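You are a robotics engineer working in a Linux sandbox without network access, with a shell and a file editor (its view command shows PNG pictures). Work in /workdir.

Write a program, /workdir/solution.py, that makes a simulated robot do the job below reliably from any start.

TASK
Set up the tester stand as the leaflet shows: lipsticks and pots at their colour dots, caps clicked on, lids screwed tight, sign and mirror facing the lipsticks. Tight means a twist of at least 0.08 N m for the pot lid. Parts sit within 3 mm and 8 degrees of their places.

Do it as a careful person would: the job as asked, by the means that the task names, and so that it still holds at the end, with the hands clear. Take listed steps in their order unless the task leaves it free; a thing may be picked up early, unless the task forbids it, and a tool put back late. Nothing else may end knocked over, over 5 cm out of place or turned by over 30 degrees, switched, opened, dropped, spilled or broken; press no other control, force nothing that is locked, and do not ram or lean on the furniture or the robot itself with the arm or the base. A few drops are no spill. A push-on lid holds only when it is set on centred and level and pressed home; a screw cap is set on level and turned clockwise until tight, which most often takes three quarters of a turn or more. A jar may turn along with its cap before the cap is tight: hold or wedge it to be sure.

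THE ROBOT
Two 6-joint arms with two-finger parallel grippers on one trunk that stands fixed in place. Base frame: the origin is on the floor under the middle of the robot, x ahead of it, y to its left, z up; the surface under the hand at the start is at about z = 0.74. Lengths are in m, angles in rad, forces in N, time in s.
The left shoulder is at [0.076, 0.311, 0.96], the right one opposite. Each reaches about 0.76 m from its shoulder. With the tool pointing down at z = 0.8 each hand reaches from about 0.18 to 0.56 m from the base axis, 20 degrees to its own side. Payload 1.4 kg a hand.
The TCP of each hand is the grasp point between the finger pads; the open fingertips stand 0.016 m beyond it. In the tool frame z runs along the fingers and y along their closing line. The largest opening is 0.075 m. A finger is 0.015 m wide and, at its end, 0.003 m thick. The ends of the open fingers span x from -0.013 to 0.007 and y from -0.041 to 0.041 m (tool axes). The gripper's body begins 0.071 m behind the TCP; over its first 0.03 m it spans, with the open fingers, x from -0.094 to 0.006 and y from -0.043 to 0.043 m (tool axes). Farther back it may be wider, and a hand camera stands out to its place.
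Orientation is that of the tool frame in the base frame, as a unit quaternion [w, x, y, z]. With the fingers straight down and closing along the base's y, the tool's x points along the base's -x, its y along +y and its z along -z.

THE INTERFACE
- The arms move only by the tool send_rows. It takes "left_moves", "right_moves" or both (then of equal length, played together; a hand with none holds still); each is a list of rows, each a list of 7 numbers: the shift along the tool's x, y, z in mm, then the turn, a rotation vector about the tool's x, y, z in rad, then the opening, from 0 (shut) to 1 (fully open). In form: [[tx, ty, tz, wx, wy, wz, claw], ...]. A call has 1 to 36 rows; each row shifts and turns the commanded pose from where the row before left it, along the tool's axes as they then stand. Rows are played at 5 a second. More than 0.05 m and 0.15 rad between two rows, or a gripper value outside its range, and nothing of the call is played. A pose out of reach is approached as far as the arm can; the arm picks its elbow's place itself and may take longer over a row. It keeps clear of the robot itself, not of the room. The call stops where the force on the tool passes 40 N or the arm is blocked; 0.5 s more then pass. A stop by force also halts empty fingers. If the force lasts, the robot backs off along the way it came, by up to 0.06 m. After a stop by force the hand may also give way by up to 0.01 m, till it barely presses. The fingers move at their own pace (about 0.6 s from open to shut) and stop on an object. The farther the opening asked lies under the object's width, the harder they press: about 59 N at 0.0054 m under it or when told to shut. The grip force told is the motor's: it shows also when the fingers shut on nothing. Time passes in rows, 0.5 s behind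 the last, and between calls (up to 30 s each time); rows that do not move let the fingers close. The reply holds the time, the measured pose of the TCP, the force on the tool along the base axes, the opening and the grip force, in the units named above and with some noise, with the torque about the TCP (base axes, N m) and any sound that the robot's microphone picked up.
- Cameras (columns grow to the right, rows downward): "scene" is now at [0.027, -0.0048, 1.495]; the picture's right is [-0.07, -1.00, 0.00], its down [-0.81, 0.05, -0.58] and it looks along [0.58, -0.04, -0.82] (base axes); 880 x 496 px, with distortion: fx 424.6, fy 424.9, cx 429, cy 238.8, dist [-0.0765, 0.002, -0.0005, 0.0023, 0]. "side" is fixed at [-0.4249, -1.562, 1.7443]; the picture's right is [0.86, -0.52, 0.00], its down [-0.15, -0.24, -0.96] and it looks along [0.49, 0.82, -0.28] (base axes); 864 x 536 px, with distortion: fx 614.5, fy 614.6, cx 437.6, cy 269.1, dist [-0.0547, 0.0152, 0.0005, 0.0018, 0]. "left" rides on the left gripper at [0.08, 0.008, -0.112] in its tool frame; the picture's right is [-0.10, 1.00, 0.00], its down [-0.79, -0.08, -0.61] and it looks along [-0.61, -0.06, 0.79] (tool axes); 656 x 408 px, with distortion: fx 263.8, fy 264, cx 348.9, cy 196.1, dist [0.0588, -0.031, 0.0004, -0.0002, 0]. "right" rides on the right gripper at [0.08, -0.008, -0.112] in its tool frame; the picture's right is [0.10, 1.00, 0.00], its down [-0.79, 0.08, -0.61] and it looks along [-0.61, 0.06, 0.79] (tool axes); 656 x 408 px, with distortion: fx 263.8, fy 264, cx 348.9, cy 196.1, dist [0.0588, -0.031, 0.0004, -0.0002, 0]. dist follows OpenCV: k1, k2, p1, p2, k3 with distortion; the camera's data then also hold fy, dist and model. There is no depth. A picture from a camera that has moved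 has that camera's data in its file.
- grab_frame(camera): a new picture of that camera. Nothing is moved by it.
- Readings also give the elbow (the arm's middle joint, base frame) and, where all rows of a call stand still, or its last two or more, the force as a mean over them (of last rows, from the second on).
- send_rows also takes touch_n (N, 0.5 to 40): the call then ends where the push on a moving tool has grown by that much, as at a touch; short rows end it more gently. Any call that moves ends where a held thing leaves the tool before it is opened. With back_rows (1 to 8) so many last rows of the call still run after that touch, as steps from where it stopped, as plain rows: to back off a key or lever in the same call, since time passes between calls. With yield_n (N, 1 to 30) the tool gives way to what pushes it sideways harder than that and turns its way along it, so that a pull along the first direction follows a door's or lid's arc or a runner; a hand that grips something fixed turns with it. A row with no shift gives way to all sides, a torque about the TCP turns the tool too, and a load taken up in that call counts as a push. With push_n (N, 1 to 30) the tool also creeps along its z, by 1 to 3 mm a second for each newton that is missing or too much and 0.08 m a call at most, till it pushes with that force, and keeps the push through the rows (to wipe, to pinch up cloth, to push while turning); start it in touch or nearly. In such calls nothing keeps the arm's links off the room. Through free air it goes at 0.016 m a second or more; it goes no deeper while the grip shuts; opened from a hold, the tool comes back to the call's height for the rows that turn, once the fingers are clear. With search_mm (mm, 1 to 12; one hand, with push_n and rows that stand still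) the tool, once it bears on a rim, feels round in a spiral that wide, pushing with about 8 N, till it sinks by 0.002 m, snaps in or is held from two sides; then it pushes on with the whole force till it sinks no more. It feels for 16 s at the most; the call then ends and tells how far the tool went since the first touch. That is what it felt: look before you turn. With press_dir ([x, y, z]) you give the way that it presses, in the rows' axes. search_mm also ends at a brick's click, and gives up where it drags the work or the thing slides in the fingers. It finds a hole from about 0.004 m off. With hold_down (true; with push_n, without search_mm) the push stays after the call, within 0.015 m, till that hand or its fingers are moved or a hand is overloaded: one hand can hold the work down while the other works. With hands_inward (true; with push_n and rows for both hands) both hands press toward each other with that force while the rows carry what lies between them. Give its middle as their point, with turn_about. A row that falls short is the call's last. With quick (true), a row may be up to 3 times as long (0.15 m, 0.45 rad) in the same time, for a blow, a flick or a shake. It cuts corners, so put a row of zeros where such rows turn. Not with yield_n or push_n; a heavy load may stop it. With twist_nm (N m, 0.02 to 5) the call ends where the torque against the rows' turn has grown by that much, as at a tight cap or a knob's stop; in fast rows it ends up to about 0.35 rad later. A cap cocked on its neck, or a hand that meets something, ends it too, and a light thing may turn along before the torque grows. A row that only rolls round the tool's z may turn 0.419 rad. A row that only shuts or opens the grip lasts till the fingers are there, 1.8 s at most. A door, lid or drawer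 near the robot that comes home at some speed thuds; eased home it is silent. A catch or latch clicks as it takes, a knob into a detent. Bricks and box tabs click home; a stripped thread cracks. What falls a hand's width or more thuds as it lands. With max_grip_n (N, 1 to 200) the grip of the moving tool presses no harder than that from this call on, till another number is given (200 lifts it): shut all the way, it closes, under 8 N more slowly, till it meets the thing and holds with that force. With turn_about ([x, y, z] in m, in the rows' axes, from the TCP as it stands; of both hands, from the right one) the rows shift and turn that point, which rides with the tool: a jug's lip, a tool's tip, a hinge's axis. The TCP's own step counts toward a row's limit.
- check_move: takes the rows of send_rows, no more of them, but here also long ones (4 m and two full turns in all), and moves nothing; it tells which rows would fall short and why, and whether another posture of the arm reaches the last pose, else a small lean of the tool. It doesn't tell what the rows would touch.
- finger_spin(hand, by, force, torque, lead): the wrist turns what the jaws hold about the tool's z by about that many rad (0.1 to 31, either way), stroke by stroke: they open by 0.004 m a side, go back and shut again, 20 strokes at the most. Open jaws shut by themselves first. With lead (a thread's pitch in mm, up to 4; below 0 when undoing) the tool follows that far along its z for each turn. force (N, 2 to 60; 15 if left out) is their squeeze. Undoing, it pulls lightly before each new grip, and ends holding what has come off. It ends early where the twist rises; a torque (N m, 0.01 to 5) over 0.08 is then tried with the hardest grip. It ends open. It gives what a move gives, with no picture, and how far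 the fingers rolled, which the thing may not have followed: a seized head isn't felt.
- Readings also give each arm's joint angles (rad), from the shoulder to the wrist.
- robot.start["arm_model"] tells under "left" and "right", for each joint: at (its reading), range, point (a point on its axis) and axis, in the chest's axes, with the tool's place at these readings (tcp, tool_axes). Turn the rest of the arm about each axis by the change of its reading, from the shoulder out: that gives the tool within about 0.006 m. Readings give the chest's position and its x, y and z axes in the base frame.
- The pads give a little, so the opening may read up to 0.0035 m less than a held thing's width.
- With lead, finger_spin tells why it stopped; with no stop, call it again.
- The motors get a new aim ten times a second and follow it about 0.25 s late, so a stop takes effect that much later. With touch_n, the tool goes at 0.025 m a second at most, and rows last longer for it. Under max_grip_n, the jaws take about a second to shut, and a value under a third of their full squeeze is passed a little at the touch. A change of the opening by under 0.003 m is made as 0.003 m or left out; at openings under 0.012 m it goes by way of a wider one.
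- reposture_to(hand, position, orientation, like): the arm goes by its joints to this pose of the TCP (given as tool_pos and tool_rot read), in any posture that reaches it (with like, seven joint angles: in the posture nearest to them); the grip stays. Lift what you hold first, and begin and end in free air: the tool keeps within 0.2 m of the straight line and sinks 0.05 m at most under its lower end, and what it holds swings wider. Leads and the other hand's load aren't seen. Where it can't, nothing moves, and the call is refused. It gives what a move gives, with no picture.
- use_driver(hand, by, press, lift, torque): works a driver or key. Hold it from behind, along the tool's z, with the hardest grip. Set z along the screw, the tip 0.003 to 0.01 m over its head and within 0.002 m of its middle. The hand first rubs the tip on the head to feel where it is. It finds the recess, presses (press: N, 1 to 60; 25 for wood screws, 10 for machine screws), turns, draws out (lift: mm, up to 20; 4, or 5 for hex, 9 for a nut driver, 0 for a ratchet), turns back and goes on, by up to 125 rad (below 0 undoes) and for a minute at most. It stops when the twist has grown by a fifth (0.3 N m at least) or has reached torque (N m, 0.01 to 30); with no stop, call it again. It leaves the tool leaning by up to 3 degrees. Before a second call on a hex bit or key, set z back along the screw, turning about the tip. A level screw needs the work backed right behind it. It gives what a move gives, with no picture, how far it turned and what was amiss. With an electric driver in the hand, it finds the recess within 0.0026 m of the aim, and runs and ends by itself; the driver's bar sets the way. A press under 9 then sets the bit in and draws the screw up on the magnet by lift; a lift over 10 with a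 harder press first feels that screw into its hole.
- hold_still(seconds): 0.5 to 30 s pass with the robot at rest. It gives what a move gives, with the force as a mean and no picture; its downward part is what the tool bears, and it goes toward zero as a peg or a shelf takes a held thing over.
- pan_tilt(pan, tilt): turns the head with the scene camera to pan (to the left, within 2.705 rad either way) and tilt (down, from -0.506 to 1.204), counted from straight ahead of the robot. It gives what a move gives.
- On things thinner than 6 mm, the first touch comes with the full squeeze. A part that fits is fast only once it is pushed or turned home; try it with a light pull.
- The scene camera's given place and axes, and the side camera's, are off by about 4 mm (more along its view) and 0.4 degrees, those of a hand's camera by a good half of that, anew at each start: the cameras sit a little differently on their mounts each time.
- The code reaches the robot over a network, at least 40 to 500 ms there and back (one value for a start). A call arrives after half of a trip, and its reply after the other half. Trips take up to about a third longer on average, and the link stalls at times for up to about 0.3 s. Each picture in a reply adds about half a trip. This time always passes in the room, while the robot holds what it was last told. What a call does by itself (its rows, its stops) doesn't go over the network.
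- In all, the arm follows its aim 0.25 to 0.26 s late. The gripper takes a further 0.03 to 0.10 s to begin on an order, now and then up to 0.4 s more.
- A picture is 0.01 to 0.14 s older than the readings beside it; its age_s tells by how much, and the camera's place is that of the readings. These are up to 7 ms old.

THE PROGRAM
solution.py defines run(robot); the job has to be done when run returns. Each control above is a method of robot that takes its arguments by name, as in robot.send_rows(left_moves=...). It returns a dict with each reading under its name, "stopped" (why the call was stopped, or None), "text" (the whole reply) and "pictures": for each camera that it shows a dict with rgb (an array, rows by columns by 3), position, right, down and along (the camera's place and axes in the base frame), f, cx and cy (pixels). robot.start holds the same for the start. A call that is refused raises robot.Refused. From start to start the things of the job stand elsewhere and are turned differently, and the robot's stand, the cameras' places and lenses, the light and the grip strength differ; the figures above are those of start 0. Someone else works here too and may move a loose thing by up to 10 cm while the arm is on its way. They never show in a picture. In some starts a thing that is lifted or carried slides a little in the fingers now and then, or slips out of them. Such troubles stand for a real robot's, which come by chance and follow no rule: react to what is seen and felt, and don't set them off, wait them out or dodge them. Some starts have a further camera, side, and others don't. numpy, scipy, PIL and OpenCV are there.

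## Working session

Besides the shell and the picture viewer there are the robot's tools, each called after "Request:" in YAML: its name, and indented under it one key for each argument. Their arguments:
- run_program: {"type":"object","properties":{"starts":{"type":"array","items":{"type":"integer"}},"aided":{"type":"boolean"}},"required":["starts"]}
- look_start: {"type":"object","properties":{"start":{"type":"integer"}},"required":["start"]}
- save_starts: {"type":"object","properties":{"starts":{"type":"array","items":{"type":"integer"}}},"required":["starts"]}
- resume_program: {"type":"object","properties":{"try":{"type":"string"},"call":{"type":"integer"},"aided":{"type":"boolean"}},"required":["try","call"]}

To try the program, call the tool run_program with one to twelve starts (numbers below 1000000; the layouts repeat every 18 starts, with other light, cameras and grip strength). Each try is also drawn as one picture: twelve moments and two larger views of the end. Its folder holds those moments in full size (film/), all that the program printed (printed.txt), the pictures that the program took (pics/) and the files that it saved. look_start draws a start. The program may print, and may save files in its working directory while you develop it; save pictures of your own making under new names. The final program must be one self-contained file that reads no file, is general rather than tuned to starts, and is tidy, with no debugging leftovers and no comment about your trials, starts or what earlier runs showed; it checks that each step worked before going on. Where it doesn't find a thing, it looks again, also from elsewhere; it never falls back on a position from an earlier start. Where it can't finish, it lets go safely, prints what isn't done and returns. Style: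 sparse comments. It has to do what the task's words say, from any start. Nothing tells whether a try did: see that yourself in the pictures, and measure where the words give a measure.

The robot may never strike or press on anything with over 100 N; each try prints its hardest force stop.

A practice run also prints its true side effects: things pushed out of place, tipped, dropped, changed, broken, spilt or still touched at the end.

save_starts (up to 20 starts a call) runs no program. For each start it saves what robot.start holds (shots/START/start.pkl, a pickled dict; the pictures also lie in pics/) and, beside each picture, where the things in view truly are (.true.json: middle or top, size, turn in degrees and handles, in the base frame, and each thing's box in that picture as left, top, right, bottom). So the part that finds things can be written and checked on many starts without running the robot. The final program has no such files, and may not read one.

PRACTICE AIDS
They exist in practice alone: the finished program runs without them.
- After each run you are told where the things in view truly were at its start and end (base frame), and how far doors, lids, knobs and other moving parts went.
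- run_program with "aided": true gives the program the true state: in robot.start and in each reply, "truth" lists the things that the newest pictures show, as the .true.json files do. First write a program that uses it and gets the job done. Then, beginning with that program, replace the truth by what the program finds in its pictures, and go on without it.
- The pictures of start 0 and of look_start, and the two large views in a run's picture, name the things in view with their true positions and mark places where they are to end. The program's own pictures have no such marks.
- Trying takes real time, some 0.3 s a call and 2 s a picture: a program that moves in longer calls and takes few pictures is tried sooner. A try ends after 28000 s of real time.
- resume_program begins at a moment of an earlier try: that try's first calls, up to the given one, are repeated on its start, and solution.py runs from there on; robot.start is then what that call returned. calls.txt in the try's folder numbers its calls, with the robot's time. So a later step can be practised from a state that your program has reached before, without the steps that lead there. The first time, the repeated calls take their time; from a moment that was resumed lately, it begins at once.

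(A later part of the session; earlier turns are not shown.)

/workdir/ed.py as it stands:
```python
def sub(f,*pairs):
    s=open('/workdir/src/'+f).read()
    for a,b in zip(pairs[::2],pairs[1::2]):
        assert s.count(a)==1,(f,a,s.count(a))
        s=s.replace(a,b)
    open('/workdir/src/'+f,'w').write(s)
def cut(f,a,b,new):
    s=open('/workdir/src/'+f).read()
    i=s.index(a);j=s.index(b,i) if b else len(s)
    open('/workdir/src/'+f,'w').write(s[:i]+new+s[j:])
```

```bash
cd /workdir && wc -l src/*.py && cat src/a_base.py && grep -n "least_score" src/*.py; ls runs | tail -20
```

```text
    91 src/a_base.py
   216 src/b_arm.py
   175 src/c_view.py
   157 src/d_stand.py
   220 src/e_parts.py
   176 src/e_search.py
    58 src/f_space.py
   201 src/g_kinds.py
   177 src/h_cell.py
   174 src/i_plan.py
    52 src/j_stand.py
   148 src/k_hand.py
   187 src/l_fit.py
   205 src/m_job.py
   115 src/z_dev.py
  2352 total
"""Sets up the tester stand: pots and lids, swab cup, lipsticks and caps, mirror and sign."""
import contextlib
import copy
import functools
import itertools

import cv2
import numpy as np
from scipy.spatial import ConvexHull
from scipy.spatial.transform import Rotation

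cv2.setNumThreads(1)

MM = 0.001
TABLE = 0.74
EX, EY, EZ = np.eye(3)


class Setback(Exception):
    """A step did not work and can be tried again."""


# ---------------------------------------------------------------- geometry

def rot(vector):
    return cv2.Rodrigues(np.asarray(vector, float))[0]


def rotvec(R):
    return Rotation.from_matrix(R).as_rotvec()


def frame(p=(0, 0, 0), R=np.eye(3)):
    T = np.eye(4)
    T[:3, :3], T[:3, 3] = R, p
    return T


def twist(x):
    return frame(x[:3], rot(x[3:]))


def untwist(T):
    return np.r_[T[:3, 3], rotvec(T[:3, :3])]


def inv(T):
    return frame(-T[:3, 3] @ T[:3, :3], T[:3, :3].T)


def apply(T, points):
    return points @ T[:3, :3].T + T[:3, 3]


def shifted(T, by):
    return frame(T[:3, 3] + by, T[:3, :3])


def upright(x, y, z, yaw=0.0):
    return frame((x, y, z), rot(yaw * EZ))


def heading(v):
    return np.arctan2(v[1], v[0])


def wrap(angle, period=2 * np.pi):
    return (angle + period / 2) % period - period / 2


def norm(v):
    return np.linalg.norm(v, axis=-1)


def unit(v):
    return v / np.maximum(norm(v), 1e-12)[..., None]


def pointing(azimuth, tilt, roll=0.0):
    """Tool axes with the fingers leaning from straight down toward the azimuth."""
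    return rot(azimuth * EZ) @ rot((np.pi - tilt) * EY) @ rot(roll * EZ)


def gauss_newton(residual, x, steps):
    for _ in range(steps):
        r = residual(x)
        J = np.stack([(residual(x + 1e-6 * e) - r) / 1e-6 for e in np.eye(len(x))], 1)
        x = x - np.linalg.lstsq(J, r, rcond=None)[0]
    return x, J


032_start6
033_start6
034_start6
035_start6
036_start6
037_start6
038_start0
038_start1
038_start2
038_start4
038_start6
038_start7
039_start0
040_start10
040_start11
040_start3
040_start5
040_start8
040_start9
999_replay
```

```bash
cd /workdir && python - <<'E'
from ed import *
sub('src/a_base.py','from scipy.spatial import ConvexHull','from scipy.optimize import least_squares\nfrom scipy.spatial import ConvexHull')
E
head -12 src/a_base.py; ./build.sh; cat t26.py; cat build.sh; cat src/b_arm.py src/c_view.py
```

```text
"""Sets up the tester stand: pots and lids, swab cup, lipsticks and caps, mirror and sign."""
import contextlib
import copy
import functools
import itertools

import cv2
import numpy as np
from scipy.spatial import ConvexHull
from scipy.spatial.transform import Rotation

cv2.setNumThreads(1)
from lib import *
D=pickle.load(open('plates.pkl','rb'));ims=[];seen=set()
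class A: pass
for d in D:
    v=View.__new__(View);v.__dict__.update(d['view']);shape=SIGN if d['name']=='sign' else MIRROR
    a=A();a.look=lambda:v;a.grasped=d['grasped'];a.held=A();a.held.shape=shape;print(d['run'],d['call'],end=' ');Hands.see_plate(None,a)
    x0=int(v.project(v.tool[:3,3])[0])-30
    im=zoom(v.rgb[:170,x0:x0+60],2.5);T=v.tool@a.hold
    end=np.sign(d['hold'][0,0]);h=shape.size[0]/2
    for p in ((end*h,0,0),(end*h,0,.1)):
        dots(im,v.project(apply(T,np.array(p)+[(0,-.002,0),(0,.002,0)]))-(x0,0),2.5,(0,255,0),1)
    cv2.putText(im,d['run'].replace('start','')+' '+str(d['call']),(2,415),0,.55,(0,255,255),2);ims.append(im)
show(tile(ims,10))
#!/bin/bash
# build.sh [experiment file]: assembles solution.py
cd /workdir; cat src/[a-y]_*.py $1 src/z_dev.py > solution.py; python -c "import ast;ast.parse(open('solution.py').read())"
# ---------------------------------------------------------------- arms

UPPER, FORE, ELBOW = 0.264, np.hypot(0.245, 0.06), np.arctan2(0.06, 0.245)
WRIST_TO_TCP = frame((0.1663, 0, -0.044), rot(np.pi / 2 * EY))
Q_LOW = np.array([-2.2, -1.48, 0.56, -1.49, 0.09, -2.0])
Q_HIGH = np.array([2.2, 2.0, 2.98, 1.49, 3.05, 2.0])
Q_MIDDLE = np.array([0.3, 0.65, 1.4, 0.9, 1.57, 0])
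LAG = np.array([[-5.5, -26, -20, -17, -14, -14], [5.5, 20, 12, 17, 14, 14]]) * 1e-3
STIFFNESS = np.array([90, 90, 90, 10, 10, 10])
BACKLASH = np.array([3.5, 1.1, 0.3, 0.6, 1.9, 1.3]) * 1e-3
# joint offsets, joint gains, shift of the tool, lean of the shoulder, shift and turn of the camera
CALIBRATION_MEAN = np.array([0, 10, -10, 8, 0, 0, 0, 6, -1, -7, -1, 3, 2, 0, 0, 2, -15, 0, 0, 0, -2, 2, 1]) * 1e-3
CALIBRATION_SIGMA = np.array([12, 10, 18, 48, 32, 36, 4, 6, 5, 4, 5, 3, 6, 6, 2, 7, 7, 2, 3, 3, 4, 4, 4]) * 1e-3
OPEN = 0.075
FAST, SLOW, CREEP = 0.036, 0.012, 0.004


def forward(side, q):
    T = frame((0.06, -0.3 * side, 0.96), rot(side * q[0] * EZ)) @ frame(0.02 * EX, rot(q[1] * EY))
    T = T @ frame(UPPER * EZ, rot((q[2] - np.pi / 2) * EY)) @ frame((0.245, 0, 0.06), rot(q[3] * EY))
    return T @ frame(0.074 * EX, rot(side * (np.pi / 2 - q[4]) * EZ) @ rot(side * q[5] * EX)) @ WRIST_TO_TCP


def backward(side, T):
    wrist = T @ inv(WRIST_TO_TCP)
    w = wrist[:3, 3] - (0.06, -0.3 * side, 0.96)
    azimuth = heading(w)
    R = rot(-azimuth * EZ) @ wrist[:3, :3]
    pitch, yaw = np.arctan2(-R[2, 0], R[0, 0]), np.arcsin(np.clip(R[1, 0], -1, 1))
    roll = np.arctan2(-R[1, 2], R[1, 1])
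    x, z = np.hypot(w[0], w[1]) - 0.02 - 0.074 * np.cos(pitch), w[2] + 0.074 * np.sin(pitch)
    d = np.hypot(x, z)
    if not 0.08 < d < UPPER + FORE:
        return None
    shoulder = np.arctan2(x, z) - np.arccos((UPPER ** 2 + d * d - FORE ** 2) / (2 * UPPER * d))
    elbow = np.pi + ELBOW - np.arccos((UPPER ** 2 + FORE ** 2 - d * d) / (2 * UPPER * FORE))
    return np.array([side * azimuth, shoulder, elbow, pitch - shoulder - elbow + np.pi / 2,
                     np.pi / 2 - side * yaw, side * roll])


class Arm:
    """Joint-wise control that takes out the joints' friction, on a model calibrated by the hand camera."""

    def __init__(self, robot, name):
        self.robot, self.name = robot, name
        self.side = s = -1 if name == "left" else 1
        self.base = np.array([0.06, -0.3 * s, 0])
        axes = np.array([[0.0973 * s, 0.9953, 0], [-0.7869, 0.0769 * s, -0.6123], [-0.6094, 0.0596 * s, 0.7907]])
        self.nominal_mount = frame((0.08, -0.008 * s, -0.112), rot(rotvec(axes.T)))
        self.tune(CALIBRATION_MEAN)
        self.lag, self.snaps = LAG.copy(), 0
        self.read(robot.start)
        self.command, self.aim, self.opening = self.q, forward(s, self.q), self.width
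        self.held, self.calls = None, 0

    def read(self, reply):
        self.reply = reply
        self.snaps += "heard: snap" in reply["text"]
        self.width = reply[self.name + "_gripper_width"]
        self.force = np.array(reply[self.name + "_force"])
        q, p = np.delete(reply[self.name + "_joint angles"], 2), reply[self.name + "_tool_pos"]
        self.q = gauss_newton(lambda y: np.r_[(forward(self.side, y)[:3, 3] - p) * 4, y - q], q, 1)[0]

    def drag(self):
        return np.tanh((self.command - self.q) / 0.005)

    def tune(self, x):
        lean, middle = frame(R=rot(np.r_[x[15:17], 0])), forward(self.side, Q_MIDDLE)[:3, 3]
        self.shoulder = shifted(lean, middle + x[12:15] - apply(lean, forward(self.side, Q_MIDDLE + x[:6])[:3, 3]))
        self.x, self.mount = x, self.nominal_mount @ twist(x[17:])

    def model(self, q, drag):
        return self.shoulder @ forward(self.side, q + self.x[:6] + self.x[6:12] * (q - Q_MIDDLE) - BACKLASH * drag)

    def pose(self):
        return self.model(self.q, self.drag())

    def joints(self, T, overroll=0.0):
        """The readings at which the tool truly has this pose, or None if it is out of reach."""
        q = backward(self.side, inv(self.shoulder) @ T)
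        if q is None:
            return None
        q = (q - self.x[:6] + self.x[6:12] * Q_MIDDLE) / (1 + self.x[6:12])
        within = np.clip(q, Q_LOW, Q_HIGH)
        return within if (within == q)[:5].all() and abs(within - q)[5] <= overroll else None

    def room(self, q):
        """How far the hand is from the robot's own body, as the robot reckons it."""
        T = forward(self.side, q)
        if T[0, 3] > 0.4:
            return 0.05
        points = np.vstack([apply(T, hand_points(0.03)), apply(forward(self.side, np.r_[q[:5], 0]), WRIST_POINTS)])
        return clearance(points, [ROBOT_PLATE, solid(frame(self.base + (-0.04, 0, 0.9)), (0.16, 0.1, 0.35))], 0.05)

    def nearest(self, T):
        """Joints that bring the TCP to its place in T with the least outward lean, or else as near as can be."""
        axis = unit(np.cross(T[:3, 3] - self.base, EZ))
        for lean in np.arange(0, 0.9, 0.015):
            q = self.joints(frame(T[:3, 3], rot(axis * lean) @ T[:3, :3]), 0.2)
            if q is not None:
                return q
        print("NOTE out of reach")
        return least_squares(lambda y: untwist(inv(T) @ self.model(y, 0)) * (1, 1, 1, 0.05, 0.05, 0.05),
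                             np.clip(self.q, Q_LOW, Q_HIGH), bounds=(Q_LOW, Q_HIGH), max_nfev=30).x

    def send(self, commands, **options):
        """Plays one row for each joint command."""
        for first in range(0, len(commands), 36):
            chunk = commands[first:first + 36]
            rows = []
            for q in chunk:
                row = np.round(untwist(inv(self.aim) @ forward(self.side, q)), 4)
                self.aim = self.aim @ twist(row)
                rows.append([*np.round(row * (1e3, 1e3, 1e3, 1, 1, 1), 4).tolist(), min(self.opening / OPEN, 1.0)])
            try:
                reply = self.robot.send_rows(**{self.name + "_moves": rows}, **options)
            except self.robot.Refused as refusal:
                self.anchor()
                return str(refusal)
            self.command, self.calls = chunk[-1], self.calls + 1
            self.read(reply)
            if reply["stopped"] or "out of reach" in reply["text"]:
                self.anchor()
                return reply["stopped"] or "the arm fell short"
        return None

    def anchor(self):
        """Makes the command known again after the robot has changed it by itself."""
        self.command = np.clip(self.q, Q_LOW - 0.2 * np.eye(6)[2], Q_HIGH)
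        self.aim, self.calls = forward(self.side, self.command), 0
        with contextlib.suppress(self.robot.Refused):
            self.read(self.robot.reposture_to(
                hand=self.name, position=self.aim[:3, 3].tolist(), like=np.insert(self.command, 2, 0).tolist(),
                orientation=np.roll(Rotation.from_matrix(self.aim[:3, :3]).as_quat(), 1).tolist()))

    def between(self, a, b, step, ease):
        A, B = forward(self.side, a), forward(self.side, b)
        rows = max(norm(B[:3, 3] - A[:3, 3]) / step, norm(rotvec(A[:3, :3].T @ B[:3, :3])) / min(0.12, step * 8),
                   np.abs(b - a).max() / min(0.16, step * 8), 1e-3)
        at = np.linspace(0, 1, int(np.ceil(rows)) + 1)[1:]
        if ease:
            at = np.r_[at[:-1], 1 - at[0] * np.array([0.45, 0.15, 0.03, 0] if step == FAST else [0.3, 0])]
        return [a + (b - a) * t for t in at]

    def load(self, q):
        """How much more than usual each joint's friction is; the shoulder's grows with the reach."""
        return 1 + 2.3 * (norm((forward(self.side, q) @ inv(WRIST_TO_TCP))[:2, 3] - self.base[:2]) - 0.35) * np.eye(6)[1]

    def drive(self, path, step, learn=False, **options):
        """Goes through joint targets; each joint is commanded ahead by what its friction takes, which can be
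        learned from a slow move through free air."""
        commands, run = [self.command], np.zeros(6)
        last, lead = self.q, self.command - self.q
        for i, q in enumerate(path):
            ahead = np.where(np.abs(q - last) > 1e-4, np.where(q > last, self.lag[1], self.lag[0]) * self.load(q), lead)
            if step < FAST and np.abs(ahead - lead).max() > 0.01:
                commands += self.between(commands[-1], last + ahead, 0.03, False)
            commands += self.between(commands[-1], q + ahead, step, i == len(path) - 1 and step > CREEP)
            run = np.where(run * (q - last) < 0, 0, run) + q - last
            last, lead = q, ahead
        stopped = self.send(commands[1:], **options)
        if learn and not stopped:
            change = np.clip((self.command - self.q) / self.load(self.q) - self.lag, -0.008, 0.008)
            self.lag = np.clip(self.lag + 0.35 * np.array([run < -0.006, run > 0.006]) * change, LAG - 0.7 * LAG[1], LAG + 0.7 * LAG[1])
        return stopped

    def move(self, poses, step=FAST, **options):
        stopped = self.drive([self.nearest(T) for T in poses], step, **options)
        if stopped:
            raise Setback("the arm was stopped: " + stopped)

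    def line(self, T, step=SLOW, **options):
        """Goes straight to T; joints that would hardly move are left alone."""
        start = self.pose()
        d = untwist(inv(start) @ T)
        count = int(norm(d[:3]) / 0.03 + norm(d[3:]) / 0.3) + 1
        path = np.array([self.nearest(start @ twist(d * i / count)) for i in range(1, count + 1)])
        path = np.where(np.ptp(path, axis=0) < 0.006, path[-1], path)
        change = path - (self.q - BACKLASH * self.drag())
        change[:, np.abs(change).max(0) < (0.002, 0.002, 0.002, 0.002, 0.002, 0.008)] = 0
        return self.drive(self.q + change, step, **options)

    def wrist_step(self, shift):
        """The turn of the wrist that moves the held part's foot sideways by this much."""
        ways = np.eye(6)[3:5]
        J = np.stack([((self.model(self.q + 1e-4 * way, 0) - self.model(self.q, 0)) @ self.hold)[:2, 3] / 1e-4 for way in ways], 1)
        return np.linalg.solve(J, shift[:2]) @ ways

    def push(self, force):
        """Bears on what the tool touches with this force, without the soft wrist giving way."""
        J = np.stack([(self.model(self.q + 1e-4 * way, 0) - self.model(self.q, 0))[:3, 3] / 1e-4 for way in np.eye(6)])
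        give = J @ force / STIFFNESS
        return self.send(self.between(self.command, self.q + give + np.clip(give, *self.lag), SLOW, True))

    def relax(self):
        self.send(self.between(self.command, self.q + np.clip(self.command - self.q, *self.lag / 2), 0.02, False))

    def grip(self, opening, force=200, rows=1):
        self.opening = opening
        self.send([self.command] * rows, max_grip_n=force)
        return self.width

    def look(self):
        for _ in range(3):
            view = View(self.robot.grab_frame(camera=self.name)["pictures"][self.name])
            if norm(untwist(inv(view.T) @ forward(self.side, self.q) @ self.nominal_mount)[3:]) < 0.009:
                break
            print("moving")
            self.send([self.command])
        view.q, view.drag, view.width = self.q, self.drag(), self.width
        view.tool = self.pose()
        view.T = view.tool @ self.mount
        view.hide_fingers()
        return view


# ---------------------------------------------------------------- pictures

# along the finger: z, x of its slanted back, its thickness
FINGER = np.array([[16, -4, 3], [3, -14, 4.5], [-12, -25, 7], [-34, -44, 14], [-47, -66, 18], [-56, -94, 21],
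                   [-71, -94, 22]]) * MM
FINGER_FRONT = 6 * MM
WOOD = np.array([180, 160, 128])


def sample(image, uv):
    flat = uv.reshape(-1, uv.shape[-2], 2).astype(np.float32)
    values = cv2.remap(image, flat, None, cv2.INTER_LINEAR, borderMode=cv2.BORDER_REPLICATE)
    return values.reshape(uv.shape[:-1] + image.shape[2:])


def balanced(rgb):
    """The picture with its colours scaled so that the table top looks like WOOD."""
    pixels = rgb[::4, ::4].reshape(-1, 3) + 1.0
    green, blue = pixels[:, 1] / pixels[:, 0], pixels[:, 2] / pixels[:, 0]
    wood = pixels[(np.abs(green - 0.84) < 0.1) & (np.abs(blue - 0.6) < 0.13) & (pixels[:, 0] > 60)]
    if len(wood) < 200:
        return rgb
    bright = wood[wood[:, 0] >= np.median(wood[:, 0])]
    return np.clip(rgb * (WOOD / np.median(bright, 0)).astype(np.float32) + 0.5, 0, 255).astype(np.uint8)


class View:
    """A picture with the pose T of its camera (x right, y down, z ahead)."""

    def __init__(self, picture):
        axes = np.array([picture["right"], picture["down"], picture["along"]]).T
        self.T = frame(picture["position"], rot(rotvec(axes)))
        self.f = np.array([picture["f"], picture.get("fy", picture["f"])])
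        self.c = np.array([picture["cx"], picture["cy"]])
        self.dist = picture.get("dist", [0] * 5)
        self.rgb = balanced(picture["rgb"])
        self.free = np.zeros(self.rgb.shape[:2], np.uint8)
        self.free[3:-3, 3:-3] = 1

    def project(self, points):
        Q = (points - self.T[:3, 3]) @ self.T[:3, :3]
        depth = np.maximum(Q[..., 2], 0.01)
        x, y = Q[..., 0] / depth, Q[..., 1] / depth
        k1, k2, p1, p2 = self.dist[:4]
        r = np.minimum(x * x + y * y, 2.6)
        gain = 1 + k1 * r + k2 * r * r + 2 * (p1 * y + p2 * x)
        return np.stack([x * gain + p2 * r, y * gain + p1 * r], -1) * self.f + self.c

    def sees(self, points):
        return sample(self.free, self.project(points)) > 0

    def hide(self, points, margin=3):
        hull = cv2.convexHull(np.clip(self.project(points), -3000, 3000).astype(np.int32))
        cv2.fillConvexPoly(self.free, hull, 0)
        cv2.polylines(self.free, [hull], True, 0, 2 * margin)

    def copy(self):
        view = copy.copy(self)
        view.free = self.free.copy()
        return view

    def hide_fingers(self):
        for side in (-1, 1):
            for pair in zip(FINGER, FINGER[1:]):
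                self.hide(apply(self.tool, np.array([[x, side * (self.width / 2 + y), z] for z, back, thick in pair
                                                     for x in (FINGER_FRONT, back) for y in (0, thick)])), 5)
        body = itertools.product((-0.094, 0.008), (-0.05, 0.05), (-0.06, -0.1))
        self.hide(apply(self.tool, np.array(list(body))))


@functools.lru_cache(6)
def smoothed(view):
    return cv2.GaussianBlur(view.rgb.astype(np.float32), (0, 0), 0.6)


def straight_edge(a, b, bright, count):
    """Rows of point, tangent and the way to the brighter side."""
    a, b = np.array(a) * MM, np.array(b) * MM
    along = np.linspace(0.1, 0.9, count) if count < 8 else np.linspace(0.04, 0.96, count)
    return np.c_[a + along[:, None] * (b - a), np.tile(np.r_[unit(b - a), bright], (count, 1))]


def round_edge(centre, radius, bright, count):
    a = (np.arange(count) + 0.5) * 2 * np.pi / count
    out = np.c_[np.cos(a), np.sin(a), 0 * a]
    return np.c_[(out * radius + centre) * MM, np.cross(EZ, out), out * bright]


def box_edge(x0, x1, y0, y1, z, bright, nx, ny):
    return np.vstack([straight_edge((x0, y0, z), (x1, y0, z), -bright * EY, nx),
                      straight_edge((x0, y1, z), (x1, y1, z), bright * EY, nx),
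                      straight_edge((x0, y0, z), (x0, y1, z), -bright * EX, ny),
                      straight_edge((x1, y0, z), (x1, y1, z), bright * EX, ny)])


def behind_boxes(points, eye, boxes):
    d = eye - points
    d = np.where(np.abs(d) < 1e-9, 1e-9, d)[:, None]
    t0, t1 = (boxes[:, 0] + 2e-4 - points[:, None]) / d, (boxes[:, 1] - 2e-4 - points[:, None]) / d
    enter, leave = np.minimum(t0, t1).max(2), np.maximum(t0, t1).min(2)
    return ((enter < leave) & (leave > 0) & (enter < 1)).any(1)


def image_edges(view, edges, T):
    uv = view.project(apply(T, edges[:, :3]))
    tangent = unit(view.project(apply(T, edges[:, :3] + 1e-4 * edges[:, 3:6])) - uv)
    normal = tangent[:, ::-1] * (1, -1)
    bright = view.project(apply(T, edges[:, :3] + 1e-4 * edges[:, 6:9])) - uv
    return uv, normal * np.sign((bright * normal).sum(1))[:, None]


def nearest_peak(strength, offsets, reach):
    """For each profile of edge strengths, the offset and height of the peak that is strong and near."""
    inner = strength[:, 1:-1]
    peaks = (inner >= strength[:, 2:]) & (inner >= strength[:, :-2])
    merit = np.where(peaks, np.sqrt(np.maximum(inner, 0)) * np.exp(-0.5 * (offsets[1:-1] / reach) ** 2), 0)
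    i, rows = merit.argmax(1) + 1, np.arange(len(merit))
    a, b, c = strength[rows, i - 1], strength[rows, i], strength[rows, i + 1]
    fraction = 0.5 * (a - c) / np.minimum(a - 2 * b + c, -1e-6)
    return offsets[i] + fraction * (offsets[1] - offsets[0]), np.where(merit.max(1) > 0, b, 0)


def edge_misses(view, edges, T, reach):
    """For each edge, how far off it lies in the picture, how strong it is, and how it moves with T."""
    uv, normal = image_edges(view, edges, T)
    offsets = np.arange(-reach - 1, reach + 1.01, 0.5)
    line = uv[:, None] + offsets[:, None] * normal[:, None]
    profile = sample(smoothed(view), line)
    rise = profile[:, 2:] - profile[:, :-2]
    strength = rise.mean(2)
    if edges.shape[1] > 9:
        paints, gap = edges[:, 9:].astype(int), 1.3 * normal[:, None]
        inside, outside = (likeness(paints, sample(view.rgb, line[:, 1:-1] + way)) for way in (gap, -gap))
        strength = (norm(rise) / 1.7 - 1.5) * np.clip(0.25 + inside - outside, 0, 1)
    miss, height = nearest_peak(strength, offsets[1:-1], reach)
    return np.c_[miss, height, np.stack([((view.project(apply(T @ twist(1e-5 * e), edges[:, :3])) - uv) * normal).sum(1)
                                         for e in np.eye(6)], 1) / 1e-5]


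def firmness(sigma):
    return np.diag(np.asarray(sigma) ** -2.0)


def fit_edges(sights, T, prior, stiffness, reaches):
    """Fits a pose to pairs of view and edges; returns it, its information matrix and the share of edges found."""
    for reach in reaches:
        rows = np.vstack([edge_misses(view, edges, T, reach) for view, edges in sights])
        miss, height, J = rows[:, 0], rows[:, 1], rows[:, 2:]
        away, step = untwist(inv(prior) @ T), np.zeros(6)
        for _ in range(5):
            weight = np.clip((height - 1.5) / 10, 0, 1) / (1 + (4 * (miss - J @ step) / reach) ** 2) ** 2
            H = J.T @ (J * weight[:, None])
            step = np.linalg.solve(H + stiffness, J.T @ (weight * miss) - stiffness @ away)
        T = T @ twist(step)
    return T, H, np.mean((np.abs(miss) < 0.7) & (height > 2.5))


def slide_edges(view, edges, poses, reach):
    """Of the poses, the one whose edges match best after a shift in the picture; and that shift."""
    smooth = cv2.GaussianBlur(np.log(smoothed(view).mean(2) + 20), (0, 0), 1.3)
    gradient = np.dstack([cv2.Sobel(smooth, cv2.CV_32F, 1, 0), cv2.Sobel(smooth, cv2.CV_32F, 0, 1)])
    gradient *= (view.free / (norm(gradient) + 0.25))[..., None]
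    gx, gy = np.pad(gradient.transpose(2, 0, 1), ((0, 0), (reach, reach), (reach, reach)))
    size, best = 2 * reach + 1, (-np.inf,)
    for T in poses:
        uv, normal = image_edges(view, edges, T)
        inside = (uv > 0).all(1) & (uv < np.array(view.free.shape[::-1]) - 1).all(1)
        score = np.zeros((size, size), np.float32)
        for (u, v), (a, b) in zip(uv[inside].round().astype(int), normal[inside].tolist()):
            score += a * gx[v:v + size, u:u + size] + b * gy[v:v + size, u:u + size]
        if score.max() > best[0]:
            best = score.max(), T, np.array(np.unravel_index(score.argmax(), score.shape))[::-1] - reach
    return best[1:]

Traceback (most recent call last):
  File "<stdin>", line 2, in <module>
  File "/workdir/ed.py", line 2, in sub
    s=open('/workdir/src/'+f).read()
      ~~~~^^^^^^^^^^^^^^^^^^^
FileNotFoundError: [Errno 2] No such file or directory: '/workdir/src/src/a_base.py'
```

```bash
cd /workdir && cat src/l_fit.py src/m_job.py
```

```text
# ---------------------------------------------------------------- seating parts

STROKE = 3.6


class Mouth:
    """Where a point of a held part's foot first meets its seat, and the tool's poses about that place (in mm)."""

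    def __init__(self, job, arm, seat, spin, point=np.zeros(3)):
        self.job, self.arm, self.point = job, arm, frame(point)
        self.rim = seat.T @ upright(0, 0, seat.depth, spin) @ self.point
        self.T = job.table.stand @ self.rim

    def look(self, suspicious=False):
        self.T = self.job.see_stand(self.job.see_hold(self.arm, suspicious) if self.arm.held else self.arm.look()) @ self.rim

    def at(self, up, aside=np.zeros(3), turn=np.zeros(3)):
        return frame(self.T[:3, 3] + (aside + up * EZ) * MM, rot(turn) @ self.T[:3, :3]) @ inv(self.arm.hold @ self.point)

    def offset(self):
        return (self.arm.pose() @ self.arm.hold @ self.point - self.T)[:3, 3] / MM

    def height(self):
        return self.offset()[2]

    def report(self, tag):
        print("   ", tag, self.offset().round(1), (rotvec((self.arm.pose() @ self.arm.hold)[:3, :3] @ self.T[:3, :3].T) * 1e3).round(0), self.arm.force, self.arm.width)


class Fitter(Hands):
    def reach(self, arm, seat):
        """How many mm the held part goes in before the fingers have to let go."""
        return min(seat.depth, apply(inv(arm.hold), hand_points(round(arm.width, 3)))[:, 2].min() - 2.5 * MM) / MM

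    def tipping(self, arm, mouth, angle):
        """The side toward which the held part is best tipped over its seat, and that turn."""
        bearing = heading(arm.base - mouth.T[:3, 3])
        if not arm.held.shape.round:
            bearing -= wrap(bearing - heading(mouth.T[:3, 0]) - np.pi / 4, np.pi / 2)
        obstacles, options = self.table.obstacles(arm.held), [(9, EX, np.zeros(3))]
        for quarters, share in itertools.product((0, 2, 1, -1), (1, 0.6, 0.3)):
            side = rot((bearing + quarters * np.pi / 2) * EZ)[:, 0]
            tip = np.cross(EZ, side) * angle * share
            if all(arm.joints(mouth.at(up, turn=tip)) is not None for up in (-6, 10)):
                T = mouth.at(-6, turn=tip)
                q = arm.joints(T)
                gap = min(clearance(apply(T, hand_points(round(arm.width, 3))), obstacles, 0.007), arm.room(q) - 0.015)
                options.append((0.1 * (quarters != 0) + 0.1 * (quarters % 2) - share - 150 * gap + 3 * max(0.9 - q[2], 0), side, tip))
        return min(options, key=lambda option: option[0])[1:]

    def insert(self, arm, seat, spin):
        """Dips the foot's low edge into the seat, shoves it against the wall there, and rights the part as it sinks."""
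        mouth = Mouth(self, arm, seat, spin)
        side, tip = self.tipping(arm, mouth, min(0.2, 0.005 / arm.width))
        self.travel(arm, mouth.at(18, -3.5 * side, tip))
        for tries, (short, vigour) in enumerate(((3.5, 0.85), (3.5, 1.3), (5.5, 0.85), (2, 1.3), (4.5, 1.7))):
            mouth.look(tries > 0)
            arm.move([mouth.at(7, -short * side, tip)], CREEP, learn=True)
            arm.move([mouth.at(-2, -short * side, tip)], CREEP)
            mouth.report("touch")
            shove, down = arm.wrist_step(vigour * arm.width * side), arm.nearest(mouth.at(-1, turn=tip)) - arm.nearest(mouth.at(0, turn=tip))
            bearing = arm.command + np.clip(0.5 - mouth.height(), 0, 2.5) * down
            arm.send([bearing + a * shove + b * down
                      for a, b in ((0, 0), (0.4, 0), (0.7, 0), (1, 0), (1, 0), (1, 2), (1, 4), (1, 4), (0.5, 4), (0.2, 4))])
            mouth.report("shoved")
            if mouth.height() < -1.7 and norm(mouth.offset()[:2]) < 6:
                reach = self.reach(arm, seat)
                arm.move([mouth.at(-min(8, reach), turn=tip / 2), mouth.at(-reach - 0.5)], CREEP)
                mouth.report("end")
                if mouth.height() < -0.6 * reach and norm(mouth.offset()[:2]) < 5:
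                    return
            print("RETRY")
            arm.move([shifted(arm.pose(), (8 - min(mouth.height(), 0)) * MM * EZ), mouth.at(18, -3.5 * side, tip)], SLOW)
        raise Setback("the %s does not go in" % seat.kind.name)

    def slot_in(self, arm, seat, spin):
        """Lands one corner of the plate on the rail, shoves it into the slot and to the slot's end, and lowers the rest."""
        half, end = seat.kind.shape.size[0] / 2, np.sign(arm.hold[0, 0])
        mouth = Mouth(self, arm, seat, spin, end * half * EX)
        along, side = end * mouth.T[:3, 0], -self.table.stand[:3, 1]
        dip, tip = np.cross(EZ, along) * 0.006 / half, np.cross(EZ, side) * 0.22
        for short, onward in ((3, 5), (4, 7), (2, 9), (5.5, 7), (1, 11), (4, 9)):
            self.travel(arm, mouth.at(25, -35 * side))
            mouth.look()
            self.see_plate(arm)
            aside = -short * side - 5 * along
            arm.line(mouth.at(20, aside, dip + tip))
            mouth.look()
            arm.move([mouth.at(9, aside, dip + tip)], CREEP, learn=True)
            mouth.report("hover")
            arm.move([mouth.at(-7, aside, dip + tip)], CREEP)
            mouth.report("touch")
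            shove = arm.wrist_step(0.012 * side)
            for up, turn, share in ((-7, dip + tip, 1), (-9, dip + tip / 2, 0.7), (-11, dip, 0.3), (-11, dip, 0)):
                arm.drive([arm.nearest(mouth.at(up, -5 * along, turn)) + share * shove], CREEP)
                mouth.report("shoved")
            if mouth.height() < -5.5 and abs(mouth.offset() @ side) < 5.5:
                shove = arm.wrist_step(onward * MM * along)
                for up, turn in ((-12, dip), (-14, dip / 2), (-16, 0 * dip)):
                    arm.drive([arm.nearest(mouth.at(up, turn=turn)) + shove], CREEP)
                    mouth.report("end")
                arm.move([mouth.at(-seat.depth / MM - 4)], CREEP)
                mouth.report("home")
                if (arm.pose() @ arm.hold - mouth.T)[2, 3] < -0.012 and mouth.height() < -12 and abs(mouth.offset() @ side) < 5.5:
                    return
            print("RETRY")
            arm.line(shifted(arm.pose(), 0.03 * EZ), CREEP)
        raise Setback("the %s does not go in" % seat.kind.name)

    def wound_back(self, arm, seat):
        """The mouth of a lid's seat, turned so that the wrist has a whole stroke before it."""
        mouths = [Mouth(self, arm, seat, spin) for spin in np.arange(0, 2 * np.pi, 0.05)]
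        return min(mouths, key=lambda mouth: 9 if (q := arm.joints(mouth.at(0))) is None else abs(arm.side * q[5] + STROKE / 2))

    def start_thread(self, arm, seat, spin):
        mouth = self.wound_back(arm, seat)
        for tries in range(4):
            self.travel(arm, mouth.at(20))
            mouth.look(tries > 0)
            arm.move([mouth.at(7)], CREEP, learn=True)
            mouth.look()
            arm.line(mouth.at(3), CREEP)
            mouth.report("hover")
            arm.move([mouth.at(-7)], CREEP)
            mouth.report("down")
            arm.move([mouth.at(-7 - 0.45 * turn, turn=-turn * EZ) for turn in np.linspace(0.3, STROKE, 12)], SLOW)
            mouth.report("turned")
            if mouth.height() < -1.8:
                return
            print("RETRY")
        raise Setback("the lid does not find its thread")

    def tighten(self, arm, seat):
        """Turns the lid on, stroke by stroke, until the wrist trails by what a twist of some 0.2 N m takes."""
        arm.hold = inv(Grasp(*LIDS.holds[0], pointing(0, 0)).square)
        mouth = self.wound_back(arm, seat)
        for _ in range(5):
            arm.opening = 0.05
            self.travel(arm, mouth.at(20))
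            mouth.look()
            arm.move([mouth.at(5, turn=0.02 * EZ)], SLOW)
            friction = arm.side * (arm.q - arm.command)[5]
            arm.line(mouth.at(-3.5))
            turn = strain = 0
            if abs(arm.grip(0, 30) - LID.size[0]) < 1.8 * MM:
                mouth.report("gripped")
                while turn < STROKE and strain < 0.03:
                    turn += 0.25 if strain < 0.016 else 0.1
                    arm.move([mouth.at(-4.5, turn=-turn * EZ)], SLOW)
                    strain = max(strain - 0.004, arm.side * (arm.command - arm.q)[5] - friction)
                    if strain > 0.017: print("      ", round(turn, 2), round(strain * 1e3), arm.reply[arm.name + "_wrist_torque"][2], mouth.offset().round(1))
            print("    stroke", turn, round(friction * 1e3), round(strain * 1e3), arm.width)
            gone = arm.width < 0.031
            self.release(arm, 0.05)
            if gone:
                self.table.sitter(seat).seat = None
                raise Setback("the lid is not on its pot")
            if strain >= 0.03:
                return
        raise Setback("the lid does not get tight")

    def press_on(self, arm, seat, spin):
        """Threads the cap over the stick and its tube, and pushes until it is heard to snap."""
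        mouth, snaps = Mouth(self, arm, seat, spin), arm.snaps
        for tries in range(4):
            self.travel(arm, mouth.at(22))
            mouth.look(tries > 0)
            arm.move([mouth.at(8)], CREEP, learn=True)
            mouth.look()
            for depth in (14, 27, 36, 43):
                arm.line(mouth.at(-depth), CREEP)
                mouth.report(depth)
                if mouth.height() > 9 - depth:
                    break
            if mouth.height() < -31:
                arm.grip(0)
                for force in (10, 16, 20, 24, 28):
                    if arm.snaps == snaps:
                        arm.push(-force * EZ)
                        mouth.report(force)
                if arm.snaps > snaps:
                    return
            print("RETRY")
            arm.line(mouth.at(10), CREEP)
        raise Setback("the cap does not snap on")


# ---------------------------------------------------------------- the job

class Job(Fitter):
    def __init__(self, robot):
        super().__init__(robot)
        self.tight, self.troubles = set(), 0

    def prepare(self):
        for arm in self.arms.values():
            arm.anchor()
            arm.opening = OPEN
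            self.park(arm)
        view = self.locate_stand()
        for name, arm in self.arms.items():
            self.sight_fingers(arm)
            self.sight_stand(arm, SIGHTS)
            self.survey(arm, [kind for kind in KINDS if kind.hand == name], [view])

    def shift_stand(self, goal):
        plans = [plan for arm in self.arms.values() if (plan := plan_shift(self.table, arm, goal))]
        if not plans:
            raise Setback("the stand is out of reach")
        cost, arm, path, grip, opening, width = min(plans, key=lambda plan: plan[0])
        print("stand grip", arm.name, cost, grip[:3, 3], np.degrees(np.arccos(-grip[2, 2])), width)
        arm.opening = opening
        self.travel(arm, shifted(path[0] @ grip, 0.03 * EZ))
        for height in (0.018, 0):
            arm.line(shifted(self.see_stand(arm.look()) @ grip, height * EZ))
        self.see_stand(arm.look())
        try:
            if abs(arm.grip(0) - width) > 0.005:
                raise Setback("the grip missed the stand")
            arm.line(shifted(arm.pose(), 0.016 * EZ))
            arm.move([shifted(T @ grip, 0.018 * EZ) for T in path[1:]], 0.02)
        finally:
            self.descend(arm, arm.pose()[2, 3] - grip[2, 3] - TABLE)
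            self.release(arm, opening)

    def bring_stand(self):
        goal = work_place(self.table)
        for tolerance in (0.012, 0.012, 0.015, 0.02, 0.02, 0.025):
            off = untwist(inv(goal) @ self.table.stand)
            print("stand off", off)
            if norm(off[:2]) < tolerance and abs(off[5]) < 0.12:
                break
            try:
                self.shift_stand(goal)
            except Setback as setback:
                print(setback)
            self.locate_stand()
        for arm in self.arms.values():
            self.sight_stand(arm, SIGHTS[:3])

    def shows_in(self, arm, seat):
        """Whether a camera finds the right part in the seat; if not at once, then from elsewhere."""
        if seat.kind in HOLDERS:
            view = self.locate_stand()
            score = find_plate(seat.kind.shape.sunk(seat.depth), [view], self.table.stand @ seat.T, 0.006)[0]
            print("seated", seat.kind.name, round(score, 2))
            return score > 0.33
        part = Part(seat.kind, self.table.stand @ seat.T)
        views = [arm.look()]
        for again in (False, True):
            for view in self.look_round(arm, part, views)[1:] if again else views:
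                part.T = self.table.stand @ seat.T
                seen, score = fit_shape(part.shape.sunk(seat.depth), self.table.unhidden(view, part), part.T, np.eye(3),
                                        (0.0014, 0.0014, 0.01), (0.02, 0.02, 0.02))
                print("seated", part.kind.name, round(score, 2), ((seen - part.T)[:3, 3] * 1e3).round(1), seen[:2, 2].round(3))
                if score > 0.18 and abs((seen - part.T)[2, 3]) < 0.006:
                    return True
        return False

    def fit(self, arm, seat, spin):
        """Brings the held part into the seat; as long as it stays in the hand, a setback is tried again."""
        way = {LIDS: self.start_thread, CAPS: self.press_on, THE_SIGN: self.slot_in, THE_MIRROR: self.slot_in}
        for tries_left in (1, 0):
            try:
                return way.get(seat.kind, self.insert)(arm, seat, spin)
            except Setback as setback:
                print("SETBACK in fit:", setback)
                if not tries_left or not self.holds_on(arm):
                    raise
                self.locate_stand()

    def place(self, arm, part, seat, plan):
        """Moves the part to its seat, or to where it can be taken better."""
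        _, grasp, goal, final = self.take(arm, part, seat, plan)
        self.attempt = goal @ grasp.square
        if not final:
            return self.set_down(arm, goal)
        spin = heading((inv(self.table.stand @ seat.T) @ goal)[:3, 0])
        self.fit(arm, seat, spin)
        self.release(arm, round(grasp.width + 0.009, 3))
        part.T, part.seat = self.table.stand @ seat.T @ upright(0, 0, 0, spin), seat
        if not seat.beneath and not self.shows_in(arm, seat):
            part.seat = None
            raise Setback("the %s is not in its seat" % part.kind.name)

    def bring(self, arm, part, seat, plan):
        for _ in range(5):
            print("=====", seat.kind.name, arm.name, "call", len(self.robot.log) - 1, self.robot.clock)
            self.place(arm, part, seat, plan)
            plan = not part.seat and Planner(self.table, arm, part).plan(seat)
            if not plan:
                break

    def choose(self, seats):
        """The arm, part, seat and plan of the easiest move toward one of these seats."""
        best = None
        for arm in sorted(self.arms.values(), key=lambda arm: arm.name != seats[0].kind.hand):
            for kind, seat in {seat.kind: seat for seat in seats[::-1]}.items():
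                for part in sorted(self.table.loose(kind), key=lambda part: norm(part.middle() - arm.base)):
                    plan = Planner(self.table, arm, part).plan(seat)
                    if plan and (not best or plan[0] < best[3][0]):
                        best = arm, part, seat, plan
                    if best and best[3][0] < 1.2:
                        return best
            if best:
                return best
        return None

    def look_again(self, seats):
        """Puts down what a hand still holds, and finds the stand and the loose parts on this side anew."""
        kind, arm = seats[0].kind, self.arms[seats[0].kind.hand]
        places = [hand.held.middle() for hand in self.arms.values() if hand.held]
        if self.troubles > 1 and any(self.table.missing(seat.kind) for seat in seats):
            places += [(x, -y * arm.side) for x, y in OUTSKIRTS]
        for hand in self.arms.values():
            self.put_aside(hand)
        view = self.locate_stand()
        self.survey(arm, [other for other in KINDS if other.hand == kind.hand], [view], places)
        for seat in seats:
            if self.table.missing(seat.kind) and not seat.beneath and self.shows_in(arm, seat):
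                self.table.parts.append(Part(seat.kind, self.table.stand @ seat.T, seat))

    def make_room(self, kind):
        """The plate on this side may hide or hem in a part, so it goes to the sign's slot ahead of its turn."""
        seats = [SPARE_SLOT, *STEPS[-1]]
        if kind not in HOLDERS and not any(map(self.table.sitter, seats + STEPS[-2])):
            if choice := self.choose([seat for seat in seats if seat.kind.hand == kind.hand]):
                self.bring(*choice)

    def open_seats(self, seats):
        return [seat for seat in seats if not self.table.sitter(seat) and (not seat.beneath or self.table.sitter(seat.beneath))]

    def loose_lids(self, seats):
        return [seat for seat in seats if seat.kind is LIDS and self.table.sitter(seat) and seat not in self.tight]

    def fill(self, seats):
        """Fills the seats, looking again after each setback, until troubles pile up without progress."""
        kind, self.troubles = seats[0].kind, 0
        unsure = kind is CAPS
        for _ in range(8 * len(seats) + 12):
            wanted, self.attempt = self.open_seats(seats), None
            if not wanted and not self.loose_lids(seats) or self.troubles > 10:
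                break
            try:
                if unsure:
                    if self.troubles > (2 if kind.hand == THE_MIRROR.hand else 6):
                        self.make_room(kind)
                    self.look_again(wanted or seats)
                    unsure = False
                    mark(self)
                elif lids := self.loose_lids(seats):
                    self.tighten(self.arms[kind.hand], lids[0])
                    self.tight.add(lids[0])
                elif choice := self.choose(wanted):
                    self.bring(*choice)
                    self.troubles = 0 if choice[1].seat else self.troubles + 1
                else:
                    self.troubles += 1
                    raise Setback("no %s is in sight and in reach" % wanted[0].kind.name)
            except Setback as setback:
                print("SETBACK", setback, "call", len(self.robot.log) - 1)
                self.table.failures += [] if self.attempt is None else [self.attempt]
                self.troubles, unsure = self.troubles + 1, True
        self.clear_hands(self.put_aside)

    def undone(self):
        seats = [seat for step in STEPS for seat in step]
        if not self.table:
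            return ["everything"]
        return ([seat.kind.name + " not in place" for seat in seats if not self.table.sitter(seat)]
                + ["lid not tight"] * len(self.loose_lids(seats)))

    def clear_hands(self, *actions):
        for arm, action in itertools.product(self.arms.values(), actions):
            try:
                action(arm)
            except Setback as setback:
                print("While clearing the hands:", setback)


def run(robot):
    job = Job(robot)
    try:
        job.prepare()
        job.bring_stand()
        for seats in STEPS * 2:
            mark(job)
            job.fill(seats)
    except (Setback, robot.Refused) as trouble:
        print("Had to stop:", trouble)
    job.clear_hands(job.put_aside, job.park)
    say("Not done: " + "; ".join(job.undone()) if job.undone() else "The tester stand is set up.")
```

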